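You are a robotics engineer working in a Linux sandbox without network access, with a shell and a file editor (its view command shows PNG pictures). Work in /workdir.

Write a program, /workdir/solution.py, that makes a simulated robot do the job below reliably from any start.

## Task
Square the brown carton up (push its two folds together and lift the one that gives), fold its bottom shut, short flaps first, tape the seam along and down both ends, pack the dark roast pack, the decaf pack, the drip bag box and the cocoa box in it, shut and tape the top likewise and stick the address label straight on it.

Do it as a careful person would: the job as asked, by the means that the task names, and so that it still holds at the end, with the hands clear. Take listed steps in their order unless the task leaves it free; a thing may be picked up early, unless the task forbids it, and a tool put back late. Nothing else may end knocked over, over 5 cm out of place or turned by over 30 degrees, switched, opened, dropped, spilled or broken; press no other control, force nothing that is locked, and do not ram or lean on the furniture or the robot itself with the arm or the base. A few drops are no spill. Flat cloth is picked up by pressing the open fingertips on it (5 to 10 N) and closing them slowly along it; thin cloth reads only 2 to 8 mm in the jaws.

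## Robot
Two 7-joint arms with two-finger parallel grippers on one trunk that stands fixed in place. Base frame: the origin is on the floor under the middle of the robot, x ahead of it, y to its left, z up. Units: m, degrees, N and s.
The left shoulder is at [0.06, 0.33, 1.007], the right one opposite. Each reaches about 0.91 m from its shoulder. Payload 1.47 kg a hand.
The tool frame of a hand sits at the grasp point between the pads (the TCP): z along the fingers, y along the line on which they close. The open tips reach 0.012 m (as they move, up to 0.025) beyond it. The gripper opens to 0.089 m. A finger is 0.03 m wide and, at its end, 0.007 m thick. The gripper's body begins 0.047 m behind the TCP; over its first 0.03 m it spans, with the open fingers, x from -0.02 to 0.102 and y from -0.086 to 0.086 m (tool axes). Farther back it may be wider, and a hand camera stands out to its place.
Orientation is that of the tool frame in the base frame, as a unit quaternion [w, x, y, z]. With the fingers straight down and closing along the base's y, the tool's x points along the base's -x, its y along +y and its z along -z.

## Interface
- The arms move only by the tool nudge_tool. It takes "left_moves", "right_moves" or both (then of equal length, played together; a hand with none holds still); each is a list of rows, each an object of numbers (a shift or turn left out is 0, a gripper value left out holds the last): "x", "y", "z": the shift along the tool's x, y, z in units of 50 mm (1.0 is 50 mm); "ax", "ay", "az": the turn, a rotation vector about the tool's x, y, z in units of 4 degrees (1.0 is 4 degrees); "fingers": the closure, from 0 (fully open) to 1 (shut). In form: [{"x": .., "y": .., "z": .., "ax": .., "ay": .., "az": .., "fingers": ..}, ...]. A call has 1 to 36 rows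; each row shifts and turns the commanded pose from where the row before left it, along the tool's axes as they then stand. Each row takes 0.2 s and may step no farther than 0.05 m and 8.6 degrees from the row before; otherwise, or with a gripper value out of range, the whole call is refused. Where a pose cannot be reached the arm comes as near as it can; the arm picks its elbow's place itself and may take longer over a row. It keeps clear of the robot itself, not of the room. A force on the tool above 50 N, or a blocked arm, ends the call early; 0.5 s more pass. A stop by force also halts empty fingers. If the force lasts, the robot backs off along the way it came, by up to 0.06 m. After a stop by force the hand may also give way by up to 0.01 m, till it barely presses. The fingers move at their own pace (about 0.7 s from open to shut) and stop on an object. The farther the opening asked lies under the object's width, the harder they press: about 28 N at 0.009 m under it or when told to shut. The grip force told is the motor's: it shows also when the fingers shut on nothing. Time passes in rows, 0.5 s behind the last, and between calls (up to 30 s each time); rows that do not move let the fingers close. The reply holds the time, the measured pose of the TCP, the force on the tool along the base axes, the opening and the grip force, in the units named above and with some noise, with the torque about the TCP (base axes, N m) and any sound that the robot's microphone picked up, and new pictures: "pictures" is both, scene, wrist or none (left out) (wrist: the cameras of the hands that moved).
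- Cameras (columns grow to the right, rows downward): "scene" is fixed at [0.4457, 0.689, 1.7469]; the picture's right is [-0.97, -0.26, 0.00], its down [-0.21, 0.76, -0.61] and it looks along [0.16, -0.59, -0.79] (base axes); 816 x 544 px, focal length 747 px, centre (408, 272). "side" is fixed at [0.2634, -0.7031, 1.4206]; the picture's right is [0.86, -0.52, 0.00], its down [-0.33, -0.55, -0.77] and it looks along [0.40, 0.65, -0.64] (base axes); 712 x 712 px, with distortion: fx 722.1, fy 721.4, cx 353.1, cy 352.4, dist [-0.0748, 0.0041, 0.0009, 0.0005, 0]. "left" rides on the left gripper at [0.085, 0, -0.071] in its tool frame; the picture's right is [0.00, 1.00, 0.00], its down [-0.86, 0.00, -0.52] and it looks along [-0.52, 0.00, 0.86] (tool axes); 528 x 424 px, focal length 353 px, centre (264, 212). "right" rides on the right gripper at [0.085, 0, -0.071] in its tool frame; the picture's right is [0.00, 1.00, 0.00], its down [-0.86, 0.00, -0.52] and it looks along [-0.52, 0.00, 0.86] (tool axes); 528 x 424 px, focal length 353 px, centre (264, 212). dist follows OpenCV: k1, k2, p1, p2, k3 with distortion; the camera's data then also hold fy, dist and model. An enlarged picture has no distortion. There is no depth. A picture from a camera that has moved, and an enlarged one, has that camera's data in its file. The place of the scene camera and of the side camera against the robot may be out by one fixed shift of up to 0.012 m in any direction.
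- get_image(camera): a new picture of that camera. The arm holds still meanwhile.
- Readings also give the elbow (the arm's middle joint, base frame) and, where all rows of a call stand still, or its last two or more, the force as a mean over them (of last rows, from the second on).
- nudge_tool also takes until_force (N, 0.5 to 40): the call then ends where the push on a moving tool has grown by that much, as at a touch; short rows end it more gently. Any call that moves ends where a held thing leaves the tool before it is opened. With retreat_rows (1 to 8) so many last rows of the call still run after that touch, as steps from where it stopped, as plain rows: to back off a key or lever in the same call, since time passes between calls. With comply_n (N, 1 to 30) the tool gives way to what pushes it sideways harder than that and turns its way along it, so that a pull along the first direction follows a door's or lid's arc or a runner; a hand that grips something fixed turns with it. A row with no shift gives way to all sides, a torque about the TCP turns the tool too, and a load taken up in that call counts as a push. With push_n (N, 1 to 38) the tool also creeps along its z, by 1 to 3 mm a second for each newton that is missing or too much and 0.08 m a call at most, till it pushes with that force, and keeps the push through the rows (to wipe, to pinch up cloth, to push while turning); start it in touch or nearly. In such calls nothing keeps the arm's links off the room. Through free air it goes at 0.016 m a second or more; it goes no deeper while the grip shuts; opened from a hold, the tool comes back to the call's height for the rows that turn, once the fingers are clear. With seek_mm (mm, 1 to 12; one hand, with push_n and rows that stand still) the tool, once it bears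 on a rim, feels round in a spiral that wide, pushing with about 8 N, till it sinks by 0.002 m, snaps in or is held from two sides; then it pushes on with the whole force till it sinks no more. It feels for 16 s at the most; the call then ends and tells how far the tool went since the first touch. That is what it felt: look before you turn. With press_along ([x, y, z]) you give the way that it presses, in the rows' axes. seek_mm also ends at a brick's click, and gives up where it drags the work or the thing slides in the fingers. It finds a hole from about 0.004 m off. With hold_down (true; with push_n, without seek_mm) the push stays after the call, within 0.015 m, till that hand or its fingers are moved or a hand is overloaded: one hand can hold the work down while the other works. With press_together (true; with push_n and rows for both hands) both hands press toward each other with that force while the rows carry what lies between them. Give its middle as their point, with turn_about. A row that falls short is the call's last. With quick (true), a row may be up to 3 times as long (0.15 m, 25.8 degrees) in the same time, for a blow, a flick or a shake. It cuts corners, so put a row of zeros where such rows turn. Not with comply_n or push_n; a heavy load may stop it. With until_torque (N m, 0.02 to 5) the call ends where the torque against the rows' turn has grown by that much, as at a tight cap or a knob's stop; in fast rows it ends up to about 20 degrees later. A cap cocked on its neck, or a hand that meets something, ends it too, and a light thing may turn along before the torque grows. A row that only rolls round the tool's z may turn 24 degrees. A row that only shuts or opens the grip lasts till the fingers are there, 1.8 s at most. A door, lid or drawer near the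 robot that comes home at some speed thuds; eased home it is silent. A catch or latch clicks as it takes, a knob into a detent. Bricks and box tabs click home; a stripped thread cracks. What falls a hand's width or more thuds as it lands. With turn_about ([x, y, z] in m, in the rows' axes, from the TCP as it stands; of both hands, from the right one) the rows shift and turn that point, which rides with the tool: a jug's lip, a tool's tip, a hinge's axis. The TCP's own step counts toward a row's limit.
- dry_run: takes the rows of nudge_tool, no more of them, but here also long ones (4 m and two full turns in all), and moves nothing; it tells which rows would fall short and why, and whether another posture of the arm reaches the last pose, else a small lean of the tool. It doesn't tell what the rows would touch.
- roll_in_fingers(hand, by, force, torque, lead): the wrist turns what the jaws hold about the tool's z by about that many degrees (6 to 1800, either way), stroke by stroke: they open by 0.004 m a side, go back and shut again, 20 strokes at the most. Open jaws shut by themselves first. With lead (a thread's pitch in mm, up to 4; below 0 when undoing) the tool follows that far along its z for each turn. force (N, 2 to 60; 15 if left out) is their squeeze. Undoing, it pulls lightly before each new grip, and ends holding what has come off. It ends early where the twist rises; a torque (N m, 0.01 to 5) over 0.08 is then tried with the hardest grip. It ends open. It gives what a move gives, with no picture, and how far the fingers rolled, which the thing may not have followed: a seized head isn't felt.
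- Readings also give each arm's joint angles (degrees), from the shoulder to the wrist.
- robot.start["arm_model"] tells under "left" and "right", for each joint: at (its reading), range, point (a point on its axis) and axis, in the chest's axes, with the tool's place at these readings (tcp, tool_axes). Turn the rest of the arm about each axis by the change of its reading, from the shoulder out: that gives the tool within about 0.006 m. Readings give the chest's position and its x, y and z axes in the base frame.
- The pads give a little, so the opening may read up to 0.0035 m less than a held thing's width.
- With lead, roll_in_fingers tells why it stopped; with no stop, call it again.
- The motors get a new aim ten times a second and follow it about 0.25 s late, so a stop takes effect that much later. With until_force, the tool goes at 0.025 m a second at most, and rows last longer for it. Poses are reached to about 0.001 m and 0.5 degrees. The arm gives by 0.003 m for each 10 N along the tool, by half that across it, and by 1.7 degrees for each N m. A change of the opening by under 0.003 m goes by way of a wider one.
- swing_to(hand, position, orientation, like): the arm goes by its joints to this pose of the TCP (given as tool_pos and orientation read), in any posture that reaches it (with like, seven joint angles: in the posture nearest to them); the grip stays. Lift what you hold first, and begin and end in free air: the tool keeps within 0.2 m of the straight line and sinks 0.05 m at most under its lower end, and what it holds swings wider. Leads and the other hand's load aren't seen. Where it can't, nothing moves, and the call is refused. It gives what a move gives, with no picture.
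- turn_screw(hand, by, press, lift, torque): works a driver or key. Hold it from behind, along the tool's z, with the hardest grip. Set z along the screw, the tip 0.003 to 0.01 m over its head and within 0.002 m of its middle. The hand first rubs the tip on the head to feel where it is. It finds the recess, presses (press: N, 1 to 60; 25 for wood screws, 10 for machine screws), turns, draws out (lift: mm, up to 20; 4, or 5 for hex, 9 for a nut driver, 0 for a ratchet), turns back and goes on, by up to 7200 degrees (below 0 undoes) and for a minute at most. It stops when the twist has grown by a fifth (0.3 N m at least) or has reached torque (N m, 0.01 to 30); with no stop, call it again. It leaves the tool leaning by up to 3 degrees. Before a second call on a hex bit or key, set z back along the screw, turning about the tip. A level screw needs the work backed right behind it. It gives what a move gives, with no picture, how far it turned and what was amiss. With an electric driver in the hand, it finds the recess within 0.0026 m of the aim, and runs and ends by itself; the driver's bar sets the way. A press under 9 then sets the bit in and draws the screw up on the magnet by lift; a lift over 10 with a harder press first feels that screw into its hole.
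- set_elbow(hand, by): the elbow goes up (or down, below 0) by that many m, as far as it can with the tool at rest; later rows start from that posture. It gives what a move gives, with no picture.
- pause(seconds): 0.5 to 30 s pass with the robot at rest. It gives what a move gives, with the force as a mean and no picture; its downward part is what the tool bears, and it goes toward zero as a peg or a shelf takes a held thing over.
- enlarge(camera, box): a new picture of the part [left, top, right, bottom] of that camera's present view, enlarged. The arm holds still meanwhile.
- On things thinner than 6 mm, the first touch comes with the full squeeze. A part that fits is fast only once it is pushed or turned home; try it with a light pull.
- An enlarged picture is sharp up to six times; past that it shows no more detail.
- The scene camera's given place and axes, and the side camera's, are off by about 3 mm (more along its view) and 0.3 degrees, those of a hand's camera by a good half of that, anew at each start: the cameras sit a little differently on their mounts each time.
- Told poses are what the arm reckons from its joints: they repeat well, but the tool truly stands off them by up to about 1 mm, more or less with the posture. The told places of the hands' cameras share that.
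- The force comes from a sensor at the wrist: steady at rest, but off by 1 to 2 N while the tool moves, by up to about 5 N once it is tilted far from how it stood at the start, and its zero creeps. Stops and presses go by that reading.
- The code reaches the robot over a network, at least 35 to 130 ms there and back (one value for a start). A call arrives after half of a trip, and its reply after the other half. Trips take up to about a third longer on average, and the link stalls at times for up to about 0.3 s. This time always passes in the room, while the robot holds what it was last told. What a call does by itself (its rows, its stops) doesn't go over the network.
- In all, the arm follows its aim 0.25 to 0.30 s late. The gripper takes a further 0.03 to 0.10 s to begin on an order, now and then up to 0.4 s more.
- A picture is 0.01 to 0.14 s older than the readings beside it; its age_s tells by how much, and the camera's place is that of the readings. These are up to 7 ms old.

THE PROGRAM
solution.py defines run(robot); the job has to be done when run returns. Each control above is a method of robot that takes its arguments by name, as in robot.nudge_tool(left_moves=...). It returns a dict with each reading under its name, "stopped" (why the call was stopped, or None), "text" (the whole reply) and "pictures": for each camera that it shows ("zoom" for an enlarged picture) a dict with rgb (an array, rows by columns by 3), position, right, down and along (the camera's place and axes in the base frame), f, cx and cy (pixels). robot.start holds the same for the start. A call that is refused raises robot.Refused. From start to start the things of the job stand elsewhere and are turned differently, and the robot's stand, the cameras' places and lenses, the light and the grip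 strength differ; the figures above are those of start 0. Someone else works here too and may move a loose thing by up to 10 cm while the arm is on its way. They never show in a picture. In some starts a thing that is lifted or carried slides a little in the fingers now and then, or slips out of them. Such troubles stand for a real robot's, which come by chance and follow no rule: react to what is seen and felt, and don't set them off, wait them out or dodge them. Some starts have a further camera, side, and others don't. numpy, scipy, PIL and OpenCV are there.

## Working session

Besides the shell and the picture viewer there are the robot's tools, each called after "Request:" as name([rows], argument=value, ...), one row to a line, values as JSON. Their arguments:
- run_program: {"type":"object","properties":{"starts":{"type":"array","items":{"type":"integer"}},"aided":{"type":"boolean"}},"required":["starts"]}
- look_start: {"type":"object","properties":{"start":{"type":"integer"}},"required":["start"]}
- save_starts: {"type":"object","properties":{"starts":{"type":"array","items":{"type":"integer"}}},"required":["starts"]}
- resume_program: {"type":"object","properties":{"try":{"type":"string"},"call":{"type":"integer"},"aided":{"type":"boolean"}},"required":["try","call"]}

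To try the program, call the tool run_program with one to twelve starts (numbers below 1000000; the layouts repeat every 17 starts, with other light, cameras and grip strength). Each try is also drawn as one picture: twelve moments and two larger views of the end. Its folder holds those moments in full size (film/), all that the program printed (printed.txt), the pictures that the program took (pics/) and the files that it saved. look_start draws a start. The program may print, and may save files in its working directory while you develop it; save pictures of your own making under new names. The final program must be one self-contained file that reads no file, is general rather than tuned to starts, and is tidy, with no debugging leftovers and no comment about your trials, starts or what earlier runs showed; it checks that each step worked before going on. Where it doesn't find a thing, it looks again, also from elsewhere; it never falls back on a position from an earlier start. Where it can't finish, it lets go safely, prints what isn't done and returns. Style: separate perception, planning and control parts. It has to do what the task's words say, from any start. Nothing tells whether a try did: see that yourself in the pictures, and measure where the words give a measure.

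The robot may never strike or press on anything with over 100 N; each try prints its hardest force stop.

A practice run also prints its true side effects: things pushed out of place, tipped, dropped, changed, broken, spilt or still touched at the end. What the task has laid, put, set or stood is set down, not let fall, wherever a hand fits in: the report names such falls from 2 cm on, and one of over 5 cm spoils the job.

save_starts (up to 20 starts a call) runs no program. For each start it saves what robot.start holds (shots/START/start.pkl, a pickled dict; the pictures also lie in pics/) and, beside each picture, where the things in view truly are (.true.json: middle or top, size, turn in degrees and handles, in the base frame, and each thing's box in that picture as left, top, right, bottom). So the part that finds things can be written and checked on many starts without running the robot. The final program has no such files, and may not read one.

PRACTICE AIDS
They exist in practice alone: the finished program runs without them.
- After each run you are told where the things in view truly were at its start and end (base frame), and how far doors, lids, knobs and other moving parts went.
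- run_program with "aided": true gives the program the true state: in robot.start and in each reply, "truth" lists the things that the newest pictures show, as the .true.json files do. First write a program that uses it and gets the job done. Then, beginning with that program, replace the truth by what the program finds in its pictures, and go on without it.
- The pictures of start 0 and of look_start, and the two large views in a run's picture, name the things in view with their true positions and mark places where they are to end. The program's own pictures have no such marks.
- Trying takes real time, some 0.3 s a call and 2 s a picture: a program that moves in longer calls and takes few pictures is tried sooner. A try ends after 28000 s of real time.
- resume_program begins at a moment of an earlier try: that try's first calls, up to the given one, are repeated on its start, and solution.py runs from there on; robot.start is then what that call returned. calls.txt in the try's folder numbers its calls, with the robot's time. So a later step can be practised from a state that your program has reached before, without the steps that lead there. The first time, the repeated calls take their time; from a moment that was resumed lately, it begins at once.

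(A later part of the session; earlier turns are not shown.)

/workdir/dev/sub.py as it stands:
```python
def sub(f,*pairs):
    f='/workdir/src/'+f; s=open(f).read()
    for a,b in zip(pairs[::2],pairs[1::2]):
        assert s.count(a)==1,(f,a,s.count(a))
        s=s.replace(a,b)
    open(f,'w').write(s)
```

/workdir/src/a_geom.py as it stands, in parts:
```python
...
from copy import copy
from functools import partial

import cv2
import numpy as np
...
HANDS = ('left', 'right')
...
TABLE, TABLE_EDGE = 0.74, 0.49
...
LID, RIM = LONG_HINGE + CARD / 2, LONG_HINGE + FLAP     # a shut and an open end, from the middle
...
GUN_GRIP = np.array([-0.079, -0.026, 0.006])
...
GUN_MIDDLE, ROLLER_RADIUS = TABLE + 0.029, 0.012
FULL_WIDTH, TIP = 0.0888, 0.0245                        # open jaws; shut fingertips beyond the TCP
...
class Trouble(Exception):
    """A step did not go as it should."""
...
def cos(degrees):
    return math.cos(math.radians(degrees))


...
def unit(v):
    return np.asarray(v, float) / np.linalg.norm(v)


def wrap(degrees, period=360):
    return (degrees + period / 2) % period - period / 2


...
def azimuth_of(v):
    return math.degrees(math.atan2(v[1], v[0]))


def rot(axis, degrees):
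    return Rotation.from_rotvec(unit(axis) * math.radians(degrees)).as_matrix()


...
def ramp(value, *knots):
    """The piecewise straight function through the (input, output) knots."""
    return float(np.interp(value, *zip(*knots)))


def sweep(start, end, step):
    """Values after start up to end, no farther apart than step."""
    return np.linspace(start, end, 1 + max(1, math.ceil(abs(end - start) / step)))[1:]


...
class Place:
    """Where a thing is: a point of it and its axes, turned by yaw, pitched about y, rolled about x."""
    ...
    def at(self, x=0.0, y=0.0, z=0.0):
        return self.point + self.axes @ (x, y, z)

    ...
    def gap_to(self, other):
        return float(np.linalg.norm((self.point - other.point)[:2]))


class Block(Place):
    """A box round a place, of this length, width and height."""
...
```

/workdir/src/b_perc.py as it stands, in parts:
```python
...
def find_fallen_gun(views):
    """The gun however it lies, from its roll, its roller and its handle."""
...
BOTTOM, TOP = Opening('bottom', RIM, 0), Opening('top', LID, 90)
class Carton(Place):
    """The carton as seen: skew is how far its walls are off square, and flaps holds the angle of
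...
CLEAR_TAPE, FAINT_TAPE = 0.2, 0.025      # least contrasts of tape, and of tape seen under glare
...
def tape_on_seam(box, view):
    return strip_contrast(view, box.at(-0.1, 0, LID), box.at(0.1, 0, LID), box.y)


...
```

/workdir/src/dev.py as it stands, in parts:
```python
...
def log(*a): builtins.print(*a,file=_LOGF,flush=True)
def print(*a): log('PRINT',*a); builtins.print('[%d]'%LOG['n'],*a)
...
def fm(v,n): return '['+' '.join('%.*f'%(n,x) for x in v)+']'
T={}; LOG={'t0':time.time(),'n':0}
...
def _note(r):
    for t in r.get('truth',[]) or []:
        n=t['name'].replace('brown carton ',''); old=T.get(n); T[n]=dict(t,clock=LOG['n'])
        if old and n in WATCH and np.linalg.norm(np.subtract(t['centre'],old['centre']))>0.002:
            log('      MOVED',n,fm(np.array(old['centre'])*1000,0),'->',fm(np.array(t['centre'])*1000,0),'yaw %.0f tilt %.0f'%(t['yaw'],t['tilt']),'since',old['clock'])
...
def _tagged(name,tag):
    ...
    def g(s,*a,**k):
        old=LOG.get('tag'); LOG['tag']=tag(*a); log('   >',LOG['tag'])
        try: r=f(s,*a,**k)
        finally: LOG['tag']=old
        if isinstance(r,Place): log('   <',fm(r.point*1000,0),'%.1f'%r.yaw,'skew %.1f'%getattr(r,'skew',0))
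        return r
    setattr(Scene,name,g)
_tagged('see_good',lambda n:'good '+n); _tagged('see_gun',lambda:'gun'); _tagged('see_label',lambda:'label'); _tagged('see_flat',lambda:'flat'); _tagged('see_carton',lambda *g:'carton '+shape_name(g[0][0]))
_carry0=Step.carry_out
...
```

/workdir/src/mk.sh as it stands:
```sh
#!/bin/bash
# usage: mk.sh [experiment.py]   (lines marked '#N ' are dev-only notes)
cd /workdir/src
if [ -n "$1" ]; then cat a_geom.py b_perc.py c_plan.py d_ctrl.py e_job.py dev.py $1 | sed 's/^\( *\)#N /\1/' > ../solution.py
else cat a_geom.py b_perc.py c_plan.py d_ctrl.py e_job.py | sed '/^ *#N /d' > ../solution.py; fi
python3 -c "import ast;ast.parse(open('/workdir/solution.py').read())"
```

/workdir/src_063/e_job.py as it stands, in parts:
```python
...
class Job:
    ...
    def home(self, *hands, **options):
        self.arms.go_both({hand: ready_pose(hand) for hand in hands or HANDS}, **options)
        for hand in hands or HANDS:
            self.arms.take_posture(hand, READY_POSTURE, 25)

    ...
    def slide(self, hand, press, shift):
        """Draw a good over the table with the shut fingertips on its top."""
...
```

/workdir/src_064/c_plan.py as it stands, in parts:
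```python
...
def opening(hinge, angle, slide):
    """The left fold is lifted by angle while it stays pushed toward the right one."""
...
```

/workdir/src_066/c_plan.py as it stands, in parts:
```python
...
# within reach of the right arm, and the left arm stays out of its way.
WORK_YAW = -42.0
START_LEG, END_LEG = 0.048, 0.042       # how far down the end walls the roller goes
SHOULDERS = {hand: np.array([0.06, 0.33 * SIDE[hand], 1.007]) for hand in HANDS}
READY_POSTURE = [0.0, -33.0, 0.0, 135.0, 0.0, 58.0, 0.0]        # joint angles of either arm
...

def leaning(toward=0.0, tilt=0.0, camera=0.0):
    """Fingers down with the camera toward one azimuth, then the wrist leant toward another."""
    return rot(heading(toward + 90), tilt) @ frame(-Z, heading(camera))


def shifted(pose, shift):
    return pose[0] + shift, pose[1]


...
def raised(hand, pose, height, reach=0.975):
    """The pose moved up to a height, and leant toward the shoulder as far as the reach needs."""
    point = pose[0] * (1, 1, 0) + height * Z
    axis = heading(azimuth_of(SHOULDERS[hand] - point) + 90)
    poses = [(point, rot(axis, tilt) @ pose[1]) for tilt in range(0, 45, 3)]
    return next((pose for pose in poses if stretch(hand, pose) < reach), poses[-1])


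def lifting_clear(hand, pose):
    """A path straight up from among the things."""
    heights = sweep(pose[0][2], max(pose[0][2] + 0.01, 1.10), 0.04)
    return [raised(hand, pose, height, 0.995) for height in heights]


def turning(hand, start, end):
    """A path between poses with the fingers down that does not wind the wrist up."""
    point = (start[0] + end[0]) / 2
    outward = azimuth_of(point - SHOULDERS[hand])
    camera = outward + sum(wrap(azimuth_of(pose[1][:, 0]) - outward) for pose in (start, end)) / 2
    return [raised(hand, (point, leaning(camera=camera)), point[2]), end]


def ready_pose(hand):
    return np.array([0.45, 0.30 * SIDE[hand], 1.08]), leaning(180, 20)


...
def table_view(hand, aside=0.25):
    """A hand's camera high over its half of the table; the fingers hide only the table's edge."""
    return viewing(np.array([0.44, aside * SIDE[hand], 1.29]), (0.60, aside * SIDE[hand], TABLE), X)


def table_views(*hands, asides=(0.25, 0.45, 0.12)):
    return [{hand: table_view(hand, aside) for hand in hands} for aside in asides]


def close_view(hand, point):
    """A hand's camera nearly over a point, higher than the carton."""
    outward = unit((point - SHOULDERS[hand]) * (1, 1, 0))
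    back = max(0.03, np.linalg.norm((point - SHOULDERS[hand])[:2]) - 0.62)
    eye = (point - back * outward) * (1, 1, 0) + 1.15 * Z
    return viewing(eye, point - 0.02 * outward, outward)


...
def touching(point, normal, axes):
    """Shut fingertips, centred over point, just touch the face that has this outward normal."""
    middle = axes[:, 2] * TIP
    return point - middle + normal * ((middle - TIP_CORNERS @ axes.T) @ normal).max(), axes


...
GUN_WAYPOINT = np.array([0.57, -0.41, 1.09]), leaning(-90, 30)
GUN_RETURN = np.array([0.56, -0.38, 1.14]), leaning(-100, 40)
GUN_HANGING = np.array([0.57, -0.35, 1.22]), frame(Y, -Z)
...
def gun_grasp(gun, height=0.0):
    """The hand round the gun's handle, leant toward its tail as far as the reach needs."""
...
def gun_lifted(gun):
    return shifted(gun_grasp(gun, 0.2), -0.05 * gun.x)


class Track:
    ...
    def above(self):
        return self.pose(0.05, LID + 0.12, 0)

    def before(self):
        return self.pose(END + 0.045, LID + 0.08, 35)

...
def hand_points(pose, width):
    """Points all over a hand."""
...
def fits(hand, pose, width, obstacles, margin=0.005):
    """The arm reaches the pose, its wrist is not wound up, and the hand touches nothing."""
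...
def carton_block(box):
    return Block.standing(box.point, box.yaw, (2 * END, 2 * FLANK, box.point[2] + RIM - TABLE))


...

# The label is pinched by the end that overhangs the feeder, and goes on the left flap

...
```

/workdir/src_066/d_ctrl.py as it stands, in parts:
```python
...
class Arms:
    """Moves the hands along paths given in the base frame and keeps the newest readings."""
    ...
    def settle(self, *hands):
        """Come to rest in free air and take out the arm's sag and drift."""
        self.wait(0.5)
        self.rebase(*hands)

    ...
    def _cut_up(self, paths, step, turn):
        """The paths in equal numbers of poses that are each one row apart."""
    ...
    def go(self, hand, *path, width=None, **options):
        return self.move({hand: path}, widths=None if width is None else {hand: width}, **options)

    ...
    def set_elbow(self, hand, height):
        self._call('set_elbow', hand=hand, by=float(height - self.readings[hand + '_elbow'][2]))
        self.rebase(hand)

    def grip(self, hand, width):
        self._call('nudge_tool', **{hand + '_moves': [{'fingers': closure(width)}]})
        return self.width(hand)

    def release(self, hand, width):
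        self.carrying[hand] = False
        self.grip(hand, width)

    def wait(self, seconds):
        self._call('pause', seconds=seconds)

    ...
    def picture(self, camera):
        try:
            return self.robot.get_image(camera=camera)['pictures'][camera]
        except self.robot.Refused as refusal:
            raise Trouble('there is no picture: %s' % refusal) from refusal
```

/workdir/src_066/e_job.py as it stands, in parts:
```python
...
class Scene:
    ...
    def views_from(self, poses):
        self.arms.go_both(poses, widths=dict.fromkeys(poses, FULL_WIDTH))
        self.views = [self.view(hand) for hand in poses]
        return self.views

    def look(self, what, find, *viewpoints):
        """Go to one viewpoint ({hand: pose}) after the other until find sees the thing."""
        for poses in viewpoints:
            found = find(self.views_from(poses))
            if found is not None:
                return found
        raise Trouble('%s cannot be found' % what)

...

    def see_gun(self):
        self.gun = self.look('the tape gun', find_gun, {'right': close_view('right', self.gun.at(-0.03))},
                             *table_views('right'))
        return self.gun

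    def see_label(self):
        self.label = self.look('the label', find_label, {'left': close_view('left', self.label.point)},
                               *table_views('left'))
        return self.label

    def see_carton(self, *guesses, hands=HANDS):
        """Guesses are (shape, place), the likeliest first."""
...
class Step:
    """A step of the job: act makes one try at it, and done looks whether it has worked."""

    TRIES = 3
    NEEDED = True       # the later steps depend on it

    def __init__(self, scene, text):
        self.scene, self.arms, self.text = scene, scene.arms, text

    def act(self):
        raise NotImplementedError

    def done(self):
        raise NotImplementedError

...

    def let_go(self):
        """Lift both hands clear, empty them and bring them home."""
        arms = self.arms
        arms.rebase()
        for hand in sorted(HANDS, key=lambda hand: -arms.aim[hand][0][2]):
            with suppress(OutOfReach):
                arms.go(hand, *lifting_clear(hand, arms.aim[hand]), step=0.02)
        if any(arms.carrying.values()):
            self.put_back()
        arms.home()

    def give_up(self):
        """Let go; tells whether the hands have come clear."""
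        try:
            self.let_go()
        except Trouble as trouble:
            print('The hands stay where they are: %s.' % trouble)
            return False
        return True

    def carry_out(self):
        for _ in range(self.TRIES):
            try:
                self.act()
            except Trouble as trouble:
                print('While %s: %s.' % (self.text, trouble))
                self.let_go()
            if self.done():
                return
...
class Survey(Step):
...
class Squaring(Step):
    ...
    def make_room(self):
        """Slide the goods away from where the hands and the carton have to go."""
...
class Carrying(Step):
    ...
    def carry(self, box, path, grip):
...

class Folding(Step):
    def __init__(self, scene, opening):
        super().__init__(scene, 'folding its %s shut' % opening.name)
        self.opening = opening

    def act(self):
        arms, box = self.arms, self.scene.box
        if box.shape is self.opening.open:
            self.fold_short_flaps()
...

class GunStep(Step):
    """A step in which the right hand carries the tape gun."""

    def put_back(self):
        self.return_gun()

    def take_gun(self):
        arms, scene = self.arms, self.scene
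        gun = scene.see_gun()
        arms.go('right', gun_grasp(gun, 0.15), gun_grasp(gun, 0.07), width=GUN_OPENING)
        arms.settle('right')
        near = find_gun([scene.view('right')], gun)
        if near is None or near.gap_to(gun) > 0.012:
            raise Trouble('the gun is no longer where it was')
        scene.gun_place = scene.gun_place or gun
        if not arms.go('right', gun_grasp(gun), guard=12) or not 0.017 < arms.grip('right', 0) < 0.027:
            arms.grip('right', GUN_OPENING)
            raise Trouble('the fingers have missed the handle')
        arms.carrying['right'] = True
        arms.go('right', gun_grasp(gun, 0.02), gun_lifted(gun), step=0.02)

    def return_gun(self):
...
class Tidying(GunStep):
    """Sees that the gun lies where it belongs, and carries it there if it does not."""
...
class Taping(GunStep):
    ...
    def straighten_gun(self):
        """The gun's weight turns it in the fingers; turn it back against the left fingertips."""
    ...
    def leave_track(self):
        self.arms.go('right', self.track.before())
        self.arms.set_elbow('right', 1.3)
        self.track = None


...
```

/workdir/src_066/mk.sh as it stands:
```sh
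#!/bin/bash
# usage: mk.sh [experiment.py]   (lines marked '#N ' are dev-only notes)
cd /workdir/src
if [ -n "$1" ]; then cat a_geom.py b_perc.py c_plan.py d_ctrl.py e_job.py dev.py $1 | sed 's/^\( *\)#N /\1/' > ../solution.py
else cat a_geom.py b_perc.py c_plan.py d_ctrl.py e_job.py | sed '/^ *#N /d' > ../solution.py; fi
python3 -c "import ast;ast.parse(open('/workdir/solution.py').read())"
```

```bash
cd /workdir; sed -n 360,700p src/e_job.py
```

```text
        arms.go('right', gun_lifted(gun), gun_grasp(gun, 0.14))
        arms.go('right', gun_grasp(gun, 0.02), gun_grasp(gun, -0.001), step=0.012)
        arms.release('right', GUN_OPENING)
        arms.go('right', gun_grasp(gun, 0.06), gun_grasp(gun, 0.15))
        self.scene.gun = gun
        arms.home('right')


class Tidying(GunStep):
    """Sees that the gun lies where it belongs, and carries it there if it does not."""

    NEEDED = False

    def __init__(self, scene):
        super().__init__(scene, 'putting the tape gun back')
        self.astray = False

    def act(self):
        if self.astray:
            self.take_gun()
            self.return_gun()

    def done(self):
        scene = self.scene
        gun, place = scene.see_gun(), scene.gun_place
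        self.arms.home()
        self.astray = gun.gap_to(place) > 0.03 or abs(wrap(gun.yaw - place.yaw)) > 18
        if not self.astray:
            scene.gun_place = None
        return not self.astray


class Taping(GunStep):
    TRIES = 4

    def __init__(self, scene, opening):
        super().__init__(scene, 'taping its ' + opening.name)
        self.opening, self.track = opening, None

    def act(self):
        self.take_gun()
        self.straighten_gun()
        self.lay_tape()
        self.return_gun()

    def done(self):
        scene, self.track = self.scene, None
        box = scene.see_carton((self.opening.shut, scene.box))
        if tape_on_seam(box, scene.views[0]) < CLEAR_TAPE:
            scene.see_carton((self.opening.folded, box))
            return False
        near, far = scene.views_from(tape_views(box))
        #N self.note('tape %.2f %.2f %.2f' % (tape_on_seam(box, near), tape_on_leg(box, near, -1), tape_on_leg(box, far, 1)))
        self.arms.home()
        return tape_on_leg(box, near, -1) > CLEAR_TAPE and tape_on_leg(box, far, 1) > FAINT_TAPE

    def put_back(self):
        self.arms.home('left')
        if self.track is not None:
            self.arms.go('right', self.track.above())
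            self.leave_track()
        self.return_gun()

    def straighten_gun(self):
        """The gun's weight turns it in the fingers; turn it back against the left fingertips."""
        arms = self.arms
        arms.go('right', GUN_WAYPOINT, GUN_HANGING)
        arms.home('left')
        arms.go('left', shifted(GUN_STOP, 0.12 * Y), GUN_STOP, width=0)
        arms.settle()
        for _ in range(6):
            gap = arms.pose('left')[0][1] - TIP - arms.pose('right')[0][1] - GUN_PLATE
            if gap < 0.001:
                break
            if not arms.shift('right', gap * Y, guard=14):
                arms.shift('right', -0.05 * Y)
                raise Trouble('the gun does not straighten')
        arms.shift('right', -0.05 * Y)
        arms.go('left', shifted(GUN_STOP, 0.12 * Y))

    def confirm_carton(self):
        """Look again with the free hand; the earlier look with both stands unless it has moved."""
        scene, box = self.scene, self.scene.box
        if scene.see_carton((box.shape, box), hands=('left',)).gap_to(box) < 0.015:
            scene.box = box
        return scene.box

    def roll(self, normal, depth, poses, free, wanted):
        """Lead the roller over a face through poses (functions of the depth), keeping its push."""
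        for pose in poses:
            self.arms.go('right', pose(depth), step=0.01)
            force = self.arms.force('right') - free
            depth += float(np.clip((wanted - force @ normal) / STIFFNESS, -0.003, 0.003))
            #N self.note('push %.1f drag %.1f depth %.1f' % (force @ normal, force @ np.cross(self.track.box.y, normal), depth * 1000))
            if force @ np.cross(self.track.box.y, normal) > 6:
                self.arms.shift('right', 0.02 * normal)
                raise Trouble('the gun does not roll')
        return depth

    def lay_tape(self):
        arms, box = self.arms, self.confirm_carton()
        self.track = track = Track(box)
        arms.go_both({'left': (ready_pose('left')[0] + 0.04 * Z, seam_hold(box, 0)[1]), 'right': track.above()},
                     widths={'left': SEAM_HOLD_WIDTH})
        free_top = arms.force('right')
        arms.go('right', (arms.aim['right'][0], track.end_wall(END_LEG, 0)[1]))
        free_end = arms.force('right')
        arms.go('right', track.above(), track.before())
        arms.swing('right', track.before(), ELBOW_OUT_POSTURE)
        arms.set_elbow('right', box.point[2] + 0.24)
        arms.go('right', track.start_wall(START_LEG, -0.025))
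        arms.go('left', seam_hold(box, 0.10), seam_hold(box, 0.07))
        arms.settle()
        arms.go('left', seam_hold(box, -0.0145), step=0.015)
        self.tape_start_wall()
        self.tape_end_wall(self.tape_seam(free_top), free_end)
        arms.go('left', flank_hold(box, 0.0), flank_hold(box, 0.03), step=0.012)
        arms.home('left')
        arms.go('right', track.above())
        self.leave_track()

    def tape_start_wall(self):
        arms, track, normal = self.arms, self.track, self.track.box.x
        free, arms.sounds = arms.force('right'), ''
        depth, push = arms.feel('right', lambda d: track.start_wall(START_LEG, d), normal, -0.013, 0.024, 1.5)
        track.lengthen(push / STIFFNESS - depth)
        #N self.note('early %.1f' % ((push / STIFFNESS - depth) * 1000))
        depth = self.roll(normal, 0.005, [partial(track.start_wall, down) for down in (START_LEG, 0.03, 0.008)], free, 5.5)
        if 'rip' not in arms.sounds:
            arms.shift('right', 0.02 * normal)
            raise Trouble('the tape does not stick')
        arms.go('right', *track.first_corner(depth, 0.0025))

    def tape_seam(self, free):
        """Once the tape holds the flaps, the left hand makes way; gives the roller's depth."""
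        arms, track, box = self.arms, self.track, self.track.box
        depth = self.roll(Z, 0.005, [partial(track.top, x) for x in (0.082, 0.075)], free, 8)
        arms.go('left', seam_hold(box, 0.0), seam_hold(box, 0.025), step=0.012)
        arms.go('left', flank_hold(box, 0.03), flank_hold(box, 0.004), width=0)
        arms.go('left', flank_hold(box, -0.0125), step=0.006)
        return self.roll(Z, depth, [partial(track.top, x) for x in (0.02, -0.045, 0.012 - END)], free, 8)

    def tape_end_wall(self, top_depth, free):
        """At the leg's foot the gun tips forward until its blade cuts the tape."""
        arms, track = self.arms, self.track
        arms.go('right', *track.second_corner(top_depth - 0.001, 0.003))
        leg = [partial(track.end_wall, down) for down in (0.006, 0.010, 0.016, 0.030, END_LEG)]
        depth = self.roll(-track.box.x, 0.004, leg, free, 5.5)
        arms.sounds = ''
        for swing in (-50, -44, -38, -32):
            arms.go('right', track.end_wall(END_LEG, depth - 0.0028, swing), step=0.02)
            if 'snap' in arms.sounds:
                break
        #N self.note('cut at %d' % swing)
        arms.go('right', track.end_wall(END_LEG, -0.03, swing), track.after())

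    def leave_track(self):
        self.arms.go('right', self.track.before())
        self.arms.set_elbow('right', 1.3)
        self.track = None


class Packing(Step):
    TRIES = 4

    def __init__(self, scene, name):
        super().__init__(scene, 'packing the ' + name)
        self.name, self.grasp = name, None

    @property
    def hand(self):
        return self.scene.hand_for[self.name]

    def act(self):
        self.pick()
        self.put_in()

    def done(self):
        scene, hand = self.scene, self.hand
        good = good_in_stack(scene.box, hand, scene.goods[self.name], scene.packed)
        self.arms.go(hand, self.high(stack_entry(scene.box, hand, good)))
        good = find_good([scene.view(hand)], self.name, good, (good.top - good.size[2], carton_floor(scene.box)))
        self.arms.home(hand)
        box = scene.see_carton((TOP.open, scene.box))
        if good is None or carton_block(box).distance(good.point) > -0.015:
            return False
        scene.packed.append(good)
        del scene.goods[self.name]
        return True

    def put_back(self):
        self.arms.go(self.hand, *turning(self.hand, self.arms.aim[self.hand], self.high(self.grasp)),
                     shifted(self.grasp, 0.075 * Z))
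        self.set_down(self.grasp)
        self.arms.go(self.hand, shifted(self.grasp, 0.075 * Z), self.high(self.grasp))

    def high(self, pose):
        """The pose at a height where a carried good clears the carton's flaps."""
        return raised(self.hand, pose, self.scene.box.point[2] + RIM + 0.065)

    def reach(self):
        """Bring the open hand over the good, which is first slid free if need be; gives the grasp."""
        arms, scene, hand, name = self.arms, self.scene, self.hand, self.name
        solid = scene.solids(name) + [carton_block(scene.box)]
        obstacles = solid + [label_block(scene.label)]
        for _ in range(5):
            good = scene.see_good(name)
            grasp = find_grasp(hand, good, obstacles)
            if grasp is None:
                slide = find_slide(hand, good, solid, obstacles, lambda there: find_grasp(hand, there, obstacles))
                if slide is None:
                    break
                arms.slide(hand, *slide)
                scene.goods[name] = good.moved(slide[1])
                continue
            arms.go(hand, self.high(grasp), shifted(grasp, 0.075 * Z), width=good.size[1] + GOOD_GRIP_PLAY)
            arms.settle(hand)
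            near = find_good([scene.view(hand)], name, good)
            if near is not None and near.gap_to(good) < 0.012:
                scene.goods[name] = near
                return good_grasp(near, azimuth_of(grasp[1][:, 0]) + wrap(near.yaw - good.yaw, 180))
            arms.go(hand, self.high(grasp))
        raise Trouble('it cannot be reached')

    def pick(self):
        arms, hand = self.arms, self.hand
        self.grasp = grasp = self.reach()
        width = self.scene.goods[self.name].size[1]
        arms.go(hand, shifted(grasp, 0.035 * Z))
        if not arms.go(hand, grasp, guard=8) or abs(arms.grip(hand, 0) - width) > 0.006:
            arms.grip(hand, width + GOOD_GRIP_PLAY)
            raise Trouble('the fingers have missed it')
        arms.carrying[hand] = True
        arms.go(hand, shifted(grasp, 0.02 * Z), step=0.01)
        arms.go(hand, shifted(grasp, 0.075 * Z), self.high(grasp))

    def put_in(self):
        arms, scene, hand = self.arms, self.scene, self.hand
        good = good_in_stack(scene.box, hand, scene.goods[self.name], scene.packed)
        spot, entry = good_grasp(good, good.yaw), stack_entry(scene.box, hand, good)
        arms.go(hand, *turning(hand, arms.aim[hand], self.high(entry)))
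        arms.settle(hand)
        clear = max([other.top - good.top + good.size[2] for other in scene.packed] + [0]) + 0.022
        if not arms.go(hand, shifted(entry, clear * Z), shifted(spot, clear * Z), guard=9):
            raise Trouble('it does not go in')
        self.set_down(spot)
        arms.go(hand, shifted(spot, 0.04 * Z), shifted(entry, 0.06 * Z), self.high(entry), step=0.025)

    def set_down(self, pose):
        """Lower the good until it bears, though it may have slid in the fingers, and let it go."""
        arms, hand = self.arms, self.hand
        if arms.go(hand, shifted(pose, 0.006 * Z), guard=7):
            arms.feel(hand, lambda depth: shifted(pose, -depth * Z), Z, -0.002, 0.055, 3.0)
        elif arms.aim[hand][0][2] > pose[0][2] + 0.022:
            raise Trouble('something is in its way')
        arms.release(hand, self.scene.goods[self.name].size[1] + 0.012)


class Labelling(Step):
    TRIES = 2

    def act(self):
        spot = label_spot(self.scene.box)
        self.peel(self.scene.see_label())
        self.lay(spot)

    def done(self):
        scene = self.scene
        spot = label_spot(scene.see_carton((TOP.shut, scene.box)))
        label = find_label(scene.views, spot.point[2])
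        #N label is None or self.note('label %.1f %.1f %.1f' % (*(spot.axes.T @ (label.point - spot.point))[:2] * 1000, wrap(label.yaw - spot.yaw, 180)))
        return label is not None and label.gap_to(spot) < 0.02 and abs(wrap(label.yaw - spot.yaw, 180)) < 5

    def peel(self, label):
        arms = self.arms
        arms.go('left', LABEL_WAYPOINT, label_hold(label, 22, -0.04, 0.12), label_hold(label, 20, -0.04, 0.003), width=0.028)
        arms.settle('left')
        arms.go('left', label_hold(label, 17, 0, 0.003), step=0.01)
        arms.grip('left', 0.008)
        arms.grip('left', 0)
        arms.go('left', label_hold(label, 17, 0, 0.012), label_hold(label, 17, -0.01, 0.05), step=0.005)
        arms.go('left', label_hold(label, 17, -0.02, 0.16), step=0.02)

    def lay(self, spot):
        """The far end goes down first and is dabbed on; then the near end is let go and dabbed."""
        def dab(x, y):
            arms.go('right', shifted(arms.aim['right'], (depth + 0.01) * Z), label_dab(spot, x, y, 0.01),
                    label_dab(spot, x, y, -depth), step=0.008)

        arms = self.arms
        arms.go('left', label_laying(spot, 0.12), label_laying(spot, 0.065), step=0.02)
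        arms.settle('left')
        arms.go('left', *[label_laying(spot, height) for height in sweep(0.065, 0.012, 0.004)])
        arms.go('right', label_dab(spot, 0.035, 0, 0.12), label_dab(spot, 0.035, 0, 0.03), width=0)
        arms.settle('right')
        depth, _ = arms.feel('right', lambda depth: label_dab(spot, 0.035, 0, -depth), Z, 0.0, 0.02, 5)
        dab(0, 0)
        arms.grip('left', 0.008)
        arms.shift('left', 0.003 * Z - 0.03 * spot.x, step=0.003)
        arms.shift('left', 0.06 * Z - 0.03 * spot.x)
        arms.home('left')
        for x, y in ((-1, 0), (-1, 1), (0, 1), (1, 1), (1, -1), (0, -1), (-1, -1)):
            dab(0.037 * x, 0.03 * y)
        arms.shift('right', 0.08 * Z)
        arms.home('right')


def job_steps(scene):
    return [Survey(scene, 'finding the things'),
            Squaring(scene),
            StandingUp(scene, 'standing it bottom-up'),
            Folding(scene, BOTTOM),
            Taping(scene, BOTTOM),
            Tidying(scene),
            TurningOver(scene, 'turning it over'),
            *[Packing(scene, name) for name in GOODS],
            Folding(scene, TOP),
            Taping(scene, TOP),
            Tidying(scene),
            Labelling(scene, 'sticking the label on')]


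def run(robot):
    steps, undone = job_steps(Scene(Arms(robot))), []
    while steps:
        step = steps.pop(0)
        try:
            step.carry_out()
        except Trouble as trouble:
            print('Gave up %s: %s.' % (step.text, trouble))
            undone.append(step)
            if not step.give_up() or step.NEEDED:
                break
    if undone:
        print('Not done: %s.' % '; '.join(step.text for step in undone + steps))
    else:
        print('The carton is packed, taped and labelled.')
```

```bash
cd /workdir; cat dev/sub.py; cat > /tmp/p1.py <<'EOF'
from sub import sub
sub('a_geom.py', "from functools import partial\n", "from functools import partial\nfrom itertools import product\n")
sub('c_plan.py', '''def leaning(toward=0.0''', '''def is_near(place, other, gap, turn):
    return place.gap_to(other) < gap and abs(wrap(place.yaw - other.yaw)) < turn


def leaning(toward=0.0''',
'''# The label is pinched''', '''# A fallen gun is taken by its tail, hangs nose down, and is laid out anew in its own lane

GUN_TAIL, TAIL_OPENING = np.array([-0.166, GUN_GRIP[1], 0.0]), 0.05
GUN_NOSE, TAIL_TO_NOSE = 0.118, 0.294


def in_lane(gun, place):
    return abs((gun.point - place.point) @ place.y) < 0.06 and abs(wrap(gun.yaw - place.yaw)) < 30


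def on_edge(gun):
    return abs(gun.z[2]) < 0.7


def find_tail_grasp(gun, obstacles):
    """The squarest and most upright free grasp across the end of the handle, or None."""
    tail, along = gun.at(*GUN_TAIL), azimuth_of(gun.z if on_edge(gun) else gun.y) + 90
    roll = Block(gun.point, gun.yaw, (0.1, 0.1, 2 * (gun.point[2] - TABLE)))
    turns = product(range(-36, 37, 12), range(-45, 46, 9), (0, 180))
    for twist, tilt, about in sorted(turns, key=lambda turn: 2 * abs(turn[0]) + abs(turn[1])):
        axes = leaning(along + twist, tilt, along + twist + about)
        back = max(0, TABLE + 0.005 - hand_points((tail, axes), TAIL_OPENING)[:, 2].min()) / cos(tilt)
        grasp = tail - back * axes[:, 2], axes
        if back < 0.018 and fits('right', grasp, TAIL_OPENING, obstacles + [roll]):
            return grasp
    return None


def gun_slide(gun, place, obstacles):
    """The shut fingertips on the gun's roll and their shift toward its place, or None."""
    inward, top = azimuth_of(SHOULDERS['right'] - gun.point), gun.point + (gun.point[2] - TABLE) * Z
    presses = [touching(top, Z, leaning(inward, tilt, inward + 180)) for tilt in (0, 20, 38, 50)]
    shift = 0.12 * unit((place.point - 0.1 * place.x - gun.point) * (1, 1, 0))
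    return next(((press, shift) for press in presses if fits('right', press, 0, obstacles)), None)


def gun_lane(place):
    """Where a fetched gun is laid: in line with its place, near the robot, and a little aslant so
    that the wrist can take it either way round."""
    point = place.at((0.69 - place.point[0]) / place.x[0])
    return Place(point, max(place.yaw, azimuth_of(point - 0.166 * X - SHOULDERS['right']) + 22, 4))


def laying_out(gun, grasp, lane):
    """From hanging over the lane, the tail comes down round the nose. The hand is turned so that
    the side plate ends underneath; a gun held by its flanks is tipped toward the plate."""
    outward = grasp[1][:, 1] @ (gun.z if on_edge(gun) else -gun.y) > 0
    rest, tip, aside = (0.075, -40, -0.04) if on_edge(gun) else (0.04, 0, 0)
    nose = lane.at(GUN_NOSE, GUN_TAIL[1] + aside, TABLE - GUN_MIDDLE)
    camera = lane.yaw + (0 if outward else 180)
    path = [(Place(nose, lane.yaw, slope).at(-TAIL_TO_NOSE, 0, rest),
             rot(lane.x, ramp(slope, (0, tip), (25, 0))) @
             leaning(lane.yaw + 180, ramp(slope, (0, 0), (50, 55), (78, 32)), camera)) for slope in sweep(84, 0, 6)]
    return [(lane.at(-0.08) * (1, 1, 0) + 1.12 * Z, leaning(camera=camera)), shifted(path[0], 0.05 * Z)] + path


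# The label is pinched''')
sub('e_job.py',
'''    def see_label(self):''', '''    def see_fallen_gun(self):
        """Search the table for the gun, then look at it closely from two places."""
        views = self.views_from({'right': table_view('right', 0.35)})[:]

        def find(new_views):
            views.extend(new_views)
            return find_fallen_gun(views)

        rough = self.look('the tape gun', find, *table_views('right', asides=(0.15, 0.5)), *table_views(*HANDS))
        views = self.views_from({'right': close_view('right', rough.at(-0.06) + 0.05 * Y)})[:]
        return self.look('the tape gun', find, *[{'right': close_view('right', rough.at(-0.06) - shift)}
                                                 for shift in (0.07 * Y, 0.1 * X)])

    def see_label(self):''',
'''    NEEDED = True       # the later steps depend on it
''', '''    NEEDED = True       # the later steps depend on it
    LOOK_FIRST = False  # most often there is nothing to do
''',
'''    def let_go(self):
        """Lift both hands clear, empty them and bring them home."""
''', '''    def clear_hands(self):
        """Lift both hands clear, empty them and bring them home."""
''',
'''    def give_up(self):
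        """Let go; tells whether the hands have come clear."""
        try:
            self.let_go()
        except Trouble as trouble:
            print('The hands stay where they are: %s.' % trouble)
            return False
        return True

    def carry_out(self):
        for _ in range(self.TRIES):
            try:
                self.act()
            except Trouble as trouble:
                print('While %s: %s.' % (self.text, trouble))
                self.let_go()
''', '''    def let_go(self):
        """Tells whether the hands have come clear."""
        for _ in range(3):
            try:
                self.clear_hands()
                return True
            except Trouble as trouble:
                print('While letting go: %s.' % trouble)
        return False

    def carry_out(self):
        if self.LOOK_FIRST and self.done():
            return
        for _ in range(self.TRIES):
            try:
                self.act()
            except Trouble as trouble:
                print('While %s: %s.' % (self.text, trouble))
                if not self.let_go():
                    raise Trouble('the hands do not come clear') from trouble
''',
'''class Folding(Step):''', '''class Placing(Carrying):
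    """Brings a carton that has been pushed aside back to the work place."""

    def act(self):
        box, work = self.scene.box, self.scene.work
        pitch = -180 if box.shape.lower else 0
        there = Place(work.point * (1, 1, 0) + (box.point[2] + 0.012) * Z, work.yaw, pitch)
        self.carry(Place(box.point, box.yaw, pitch), [there], (0, -0.02))

    def done(self):
        scene = self.scene
        return is_near(scene.see_carton((scene.box.shape, scene.work), (scene.box.shape, scene.box)), scene.work, *WORK_PLAY)


class Folding(Step):''',
'''class GunStep(Step):
    """A step in which the right hand carries the tape gun."""
''', '''class Fetching(Step):
    """Sees that the gun lies on its side plate in its own lane, and brings it there if it has fallen."""

    TRIES, LOOK_FIRST = 4, True

    def __init__(self, scene):
        super().__init__(scene, 'fetching the tape gun')
        self.path = None

    def act(self):
        arms, scene = self.arms, self.scene
        arms.home()
        gun = scene.see_fallen_gun()
        obstacles = [carton_block(scene.box), *scene.goods.values()]
        grasp = find_tail_grasp(gun, obstacles)
        if grasp is not None:
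            self.path = laying_out(gun, grasp, gun_lane(scene.gun_place))
            self.lift(grasp)
            self.put_back()
        elif slide := gun_slide(gun, scene.gun_place, obstacles):
            arms.slide('right', *slide)
        else:
            raise Trouble('it cannot be reached')

    def done(self):
        scene = self.scene
        try:
            return in_lane(scene.see_gun(), scene.gun_place or scene.gun)
        except Trouble:
            scene.gun_place = scene.gun_place or scene.gun
            return False

    def lift(self, grasp):
        arms, way_up = self.arms, lifting_clear('right', grasp)
        arms.go('right', *turning('right', arms.aim['right'], way_up[-1]), *way_up[:0:-1], width=TAIL_OPENING)
        arms.settle('right')
        if not arms.go('right', way_up[0], grasp, guard=10) or not 0.016 < arms.grip('right', 0) < 0.036:
            arms.grip('right', TAIL_OPENING)
            raise Trouble('the fingers have missed the handle')
        arms.carrying['right'] = True
        arms.go('right', *way_up, step=0.02)

    def put_back(self):
        arms, lane = self.arms, gun_lane(self.scene.gun_place)
        if arms.aim['right'][0][1] > self.scene.box.point[1] - 0.15:
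            over = raised('right', arms.aim['right'], self.scene.box.point[2] + RIM + TAIL_TO_NOSE)
            arms.go('right', over, raised('right', (self.path[0][0], arms.aim['right'][1]), over[0][2]), step=0.02)
        arms.go('right', *turning('right', arms.aim['right'], self.path[0]), self.path[1], step=0.02, turn=6)
        arms.go('right', *self.path[2:], guard=20)
        arms.release('right', TAIL_OPENING)
        arms.shift('right', 0.01 * Z - 0.05 * lane.x, step=0.012)
        arms.go('right', *lifting_clear('right', arms.aim['right']), self.path[0])
        arms.go('right', *turning('right', self.path[0], ready_pose('right')))
        arms.home('right')
        self.scene.gun = lane


class GunStep(Step):
    """A step in which the right hand carries the tape gun."""
''',
'''        arms, scene = self.arms, self.scene
        gun = scene.see_gun()
        arms.go('right', gun_grasp(gun, 0.15)''', '''        arms, scene, gun = self.arms, self.scene, self.scene.gun
        arms.go('right', gun_grasp(gun, 0.15)''',
'''gun_grasp(gun, 0.02), gun_grasp(gun, -0.001), step=0.012)''', '''gun_grasp(gun, 0.02), gun_grasp(gun, -0.001), guard=20)''',
'''    NEEDED = False

    def __init__(self, scene):
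        super().__init__(scene, 'putting the tape gun back')
        self.astray = False

    def act(self):
        if self.astray:
            self.take_gun()
            self.return_gun()

    def done(self):
        scene = self.scene
        gun, place = scene.see_gun(), scene.gun_place
        self.arms.home()
        self.astray = gun.gap_to(place) > 0.03 or abs(wrap(gun.yaw - place.yaw)) > 18
        if not self.astray:
            scene.gun_place = None
        return not self.astray
''', '''    NEEDED, LOOK_FIRST = False, True

    def act(self):
        self.take_gun()
        self.return_gun()

    def done(self):
        scene = self.scene
        Fetching(scene).carry_out()
        self.arms.home()
        if not is_near(scene.gun, scene.gun_place, 0.03, 18):
            return False
        scene.gun_place = None
        return True
''',
'''    TRIES = 4

    def __init__(self, scene, opening):
        super().__init__(scene, 'taping its ' + opening.name)''', '''    TRIES = 5

    def __init__(self, scene, opening):
        super().__init__(scene, 'taping its ' + opening.name)''',
'''    def act(self):
        self.take_gun()
        self.straighten_gun()''', '''    def act(self):
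        Fetching(self.scene).carry_out()
        if not is_near(self.scene.box, self.scene.work, *WORK_PLAY):
            self.arms.home()
            Placing(self.scene, 'moving the carton back').carry_out()
        self.take_gun()
        self.straighten_gun()''',
'''        box = scene.see_carton((self.opening.shut, scene.box))
        if tape_on_seam''', '''        box = scene.see_carton((self.opening.shut, scene.box), (self.opening.folded, scene.box))
        if box.shape is self.opening.folded:
            return False
        if tape_on_seam''',
'''        if scene.see_carton((box.shape, box), hands=('left',)).gap_to(box) < 0.015:
            scene.box = box
        return scene.box
''', '''        if scene.see_carton((box.shape, box), hands=('left',)).gap_to(box) < 0.015:
            scene.box = box
        if not is_near(scene.box, scene.work, *WORK_PLAY):
            raise Trouble('the carton has been pushed aside')
        return scene.box
''',
'''            self.arms.go('right', self.track.above())
            self.leave_track()
        self.return_gun()''', '''            self.leave_track()
        self.return_gun()''',
'''        arms.home('left')
        arms.go('right', track.above())
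        self.leave_track()''', '''        arms.home('left')
        self.leave_track()''',
'''        self.arms.go('right', self.track.before())
        self.arms.set_elbow('right', 1.3)
        self.track = None''', '''        track, self.track = self.track, None
        for pose in (track.above(), track.before()):
            with suppress(OutOfReach):
                self.arms.go('right', pose)
        self.arms.set_elbow('right', 1.3)''',
'''            Tidying(scene),
            TurningOver''', '''            Tidying(scene, 'putting the tape gun back'),
            TurningOver''',
'''            Tidying(scene),
            Labelling''', '''            Tidying(scene, 'putting the tape gun back again'),
            Labelling''',
"if not step.give_up() or step.NEEDED:", "if not step.let_go() or step.NEEDED:")
sub('c_plan.py', "WORK_YAW = -42.0\n", "WORK_YAW = -42.0\nWORK_PLAY = 0.025, 7                    # how far and by how much of a turn it may stand off\n")
EOF
PYTHONPATH=dev python3 /tmp/p1.py && src/mk.sh && python3 dev/lint.py | grep -v 'unused local\|foreign'; ls; ls dev; grep -h "fit err.*folded" */0*/log.txt 2>/dev/null | head -3; ls runs 2>/dev/null | tail -5
```

```text
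def sub(f,*pairs):
    f='/workdir/src/'+f; s=open(f).read()
    for a,b in zip(pairs[::2],pairs[1::2]):
        assert s.count(a)==1,(f,a,s.count(a))
        s=s.replace(a,b)
    open(f,'w').write(s)
UNDEFINED self in top
UNDEFINED depth in top
unused globals ['middle', 'radius', 'run']
unused attrs []
long lines [1814, 1992] lines 2058
dev
pics
runs
shots
solution.py
src
src_063
src_064
src_065
src_066
start0
v
base.py
ds.py
e1.py
e10.py
e11.py
e12.py
e13.py
e14.py
e15.py
e16.py
e17.py
e18.py
e19.py
e2.py
e3.py
e4.py
e5.py
e6.py
e7.py
e8.py
e9.py
grid.py
gunoff.py
k.py
kin.py
l.sh
lay.py
lib2.py
lint.py
log.sh
m.py
off.py
pt.py
q.sh
rect.py
stage.py
sub.py
t_fall.py
t_flat.py
t_hand.py
t_in.py
t_things.py
   fit err bottom.folded [0.0 1.1 0.0] 0.1 skew -2.8/-1.7 [50 53] sup 0.95
   fit err bottom.folded [0.2 1.6 0.0] 0.1 skew -1.5/-1.7 [49 53] sup 0.98
   fit err top.folded [0.9 0.7 0.0] 0.7 skew 1.8/-1.9 [51 54] sup 0.93
067_start100
067_start103
067_start105
067_start109
067_start111
```

```bash
cd /workdir; cat > /tmp/p2.py <<'EOF'
from sub import sub
sub('e_job.py',
'''    def see_gun(self):
        self.gun = self.look('the tape gun', find_gun, {'right': close_view('right', self.gun.at(-0.03))},
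                             *table_views('right'))
        return self.gun
''', '''    def gun_is_handy(self):
        """Whether the gun lies on its side plate, in line with where it belongs."""
        with suppress(Trouble):
            self.gun = self.look('the tape gun', find_gun, {'right': close_view('right', self.gun.at(-0.03))},
                                 *table_views('right'))
            return in_lane(self.gun, self.gun_place or self.gun)
        self.gun_place = self.gun_place or self.gun
        return False
''',
'''        scene = self.scene
        try:
            return in_lane(scene.see_gun(), scene.gun_place or scene.gun)
        except Trouble:
            scene.gun_place = scene.gun_place or scene.gun
            return False
''', '''        return self.scene.gun_is_handy()
''',
'''    def act(self):
        self.take_gun()
        self.return_gun()

    def done(self):
        scene = self.scene
        Fetching(scene).carry_out()
        self.arms.home()
        if not is_near(scene.gun, scene.gun_place, 0.03, 18):
            return False
        scene.gun_place = None
        return True
''', '''    def act(self):
        Fetching(self.scene).carry_out()
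        self.take_gun()
        self.return_gun()

    def done(self):
        scene = self.scene
        if scene.gun_is_handy() and is_near(scene.gun, scene.gun_place, 0.03, 18):
            scene.gun_place = None
        self.arms.home()
        return scene.gun_place is None
''',
'''        if box.shape is self.opening.folded:
            return False
        if tape_on_seam(box, scene.views[0]) < CLEAR_TAPE:
            scene.see_carton((self.opening.folded, box))
            return False
''', '''        if box.shape is self.opening.folded or tape_on_seam(box, scene.views[0]) < CLEAR_TAPE:
            return False
''',
'''            arms.go('right', over, raised('right', (self.path[0][0], arms.aim['right'][1]), over[0][2]), step=0.02)
''', '''            with suppress(OutOfReach):
                arms.go('right', over, raised('right', (self.path[0][0], over[1]), over[0][2]), step=0.02)
''')
sub('dev.py', "_tagged('see_gun',lambda:'gun');", "_tagged('gun_is_handy',lambda:'gun'); _tagged('see_fallen_gun',lambda:'fallen');",
"if isinstance(r,Place): log('   <',fm(r.point*1000,0),'%.1f'%r.yaw,'skew %.1f'%getattr(r,'skew',0))",
"if isinstance(r,Place): log('   <',fm(r.point*1000,0),'%.1f'%r.yaw,'skew %.1f'%getattr(r,'skew',0),'z',fm(r.z,2),'sup %.2f'%LOG.get('sup',0))")
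EOF
PYTHONPATH=dev python3 /tmp/p2.py
cat > src/x12.py <<'EOF'
import random
def gun_truth():
    t=T['red tape gun']; return '%s yaw %.0f tilt %.0f'%(fm(np.array(t['centre'])*1000,0),t['yaw'],t['tilt'])
def drops(scene,n):
    arms=scene.arms; rnd=random.Random(int(scene.gun.point[0]*1e6))
    for i in range(n):
        st=Taping(scene,BOTTOM)
        try:
            Fetching(scene).carry_out(); st.take_gun()
            kind=rnd.choice(['way','hang','straight','return','tilt'])
            if kind=='way': arms.go('right',GUN_WAYPOINT); goal=GUN_HANGING
            elif kind=='hang': arms.go('right',GUN_WAYPOINT,GUN_HANGING); goal=shifted(GUN_HANGING,0.05*X)
            elif kind=='straight': st.straighten_gun(); arms.home('left'); goal=GUN_RETURN
            elif kind=='return': st.straighten_gun(); arms.home('left'); arms.go('right',GUN_RETURN); goal=gun_lifted(scene.gun_place)
            else:
                goal=(np.array([0.66,-0.36,1.05]),leaning(rnd.uniform(-180,-60),rnd.uniform(30,80),rnd.uniform(-60,60))); arms.go('right',GUN_WAYPOINT,goal)
            if kind!='tilt':
                cut=arms._cut_up({'right':[goal]},0.04,8)['right']; arms.go('right',*cut[:rnd.randint(1,len(cut))])
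            arms.release('right',FULL_WIDTH); arms.wait(2); arms.picture('scene')
            print('DROP',i,kind,'from',fm(arms.pose('right')[0]*1000,0),'->',gun_truth())
            st.let_go()
            Fetching(scene).carry_out(); arms.picture('scene'); print('   fetched',gun_truth())
        except Trouble as e:
            print('   FAILED',e); st.let_go(); return
    Tidying(scene,'tidy').carry_out(); arms.picture('scene'); print('tidy',gun_truth())
def run(robot):
    _note(robot.start); scene=Scene(Arms(robot)); Survey(scene,'survey').carry_out(); Squaring(scene).make_room(); scene.arms.home()
    scene.box=Carton(TOP.shut,(*scene.work.point[:2],WORK_YAW,0,90,90))
    drops(scene,4)
EOF
src/mk.sh x12.py; python3 dev/lint.py | grep -v 'unused local\|foreign' | head; grep -h -B1 -A0 "=== STEP taping" runs/06[57]*/log.txt | head -0; for f in runs/06[57]*/log.txt; do grep -A1 "fit err .*folded" $f | grep '<' | awk '{printf "%s %s %s %s | ", $2,$3,$4,$5}'; echo; done
```

```text
UNDEFINED self in top
UNDEFINED depth in top
unused globals ['middle', 'radius', 'run']
unused attrs []
long lines [1810, 1988] lines 2054
```

```bash
cd /workdir; for f in runs/06[57]*/log.txt; do grep -A4 "fit err [a-z]*.folded" $f | grep '   <' | awk '{printf "%s %s %s %s | ", $2,$3,$4,$5}'; echo; done; sed -n '1810p;1988p' solution.py
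```

```text
[616 -35 891] -40.9 | [617 -35 891] -40.9 | [612 -37 798] -41.3 | [614 -31 798] -39.9 | 
[616 -33 891] -41.3 | [614 -32 891] -41.7 | [616 -37 798] -41.2 | [612 -32 798] -41.2 | 
[613 -45 891] -40.4 | [613 -44 891] -40.3 | [611 -48 798] -41.6 | [611 -47 798] -41.4 | 
[616 -35 891] -40.9 | [615 -35 891] -40.3 | [613 -36 798] -41.2 | [611 -35 798] -41.1 | 
[625 -42 891] -44.3 | [625 -42 891] -44.1 | [614 -37 798] -41.4 | [613 -34 798] -41.3 | 
[617 -40 891] -43.2 | [617 -39 891] -43.0 | [616 -40 798] -41.7 | [616 -40 798] -41.9 | 
[629 -57 891] -45.8 | [628 -57 891] -45.7 | [609 -33 798] -41.6 | [608 -31 798] -41.6 | 
[613 -34 891] -41.6 | [611 -34 891] -41.9 | [610 -35 798] -41.9 | [608 -34 798] -42.1 | 
[620 -27 891] -41.2 | [620 -29 891] -41.5 | [614 -33 798] -41.1 | [612 -33 798] -40.9 | 
[619 -39 891] -40.4 | [621 -40 891] -40.7 | [612 -38 798] -41.6 | [612 -37 798] -41.5 | 
[615 -38 891] -41.9 | [616 -38 891] -41.8 | [611 -36 798] -42.2 | [612 -36 798] -42.1 | 
[614 -33 891] -40.9 | [613 -33 891] -41.1 | [610 -34 798] -42.1 | [609 -32 798] -42.0 | 
[626 -38 891] -43.0 | [625 -37 891] -43.0 | [618 -39 798] -41.6 | [616 -37 798] -41.6 | 
[613 -33 891] -41.5 | [614 -34 891] -41.5 | [610 -33 798] -41.7 | [611 -34 798] -41.8 | 
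[617 -34 891] -41.6 | [617 -34 891] -41.6 | [615 -37 798] -41.2 | [615 -35 798] -41.1 | 
            self.note('push %.1f drag %.1f depth %.1f' % (force @ normal, force @ np.cross(self.track.box.y, normal), depth * 1000))
        label is None or self.note('label %.1f %.1f %.1f' % (*(spot.axes.T @ (label.point - spot.point))[:2] * 1000, wrap(label.yaw - spot.yaw, 180)))
```

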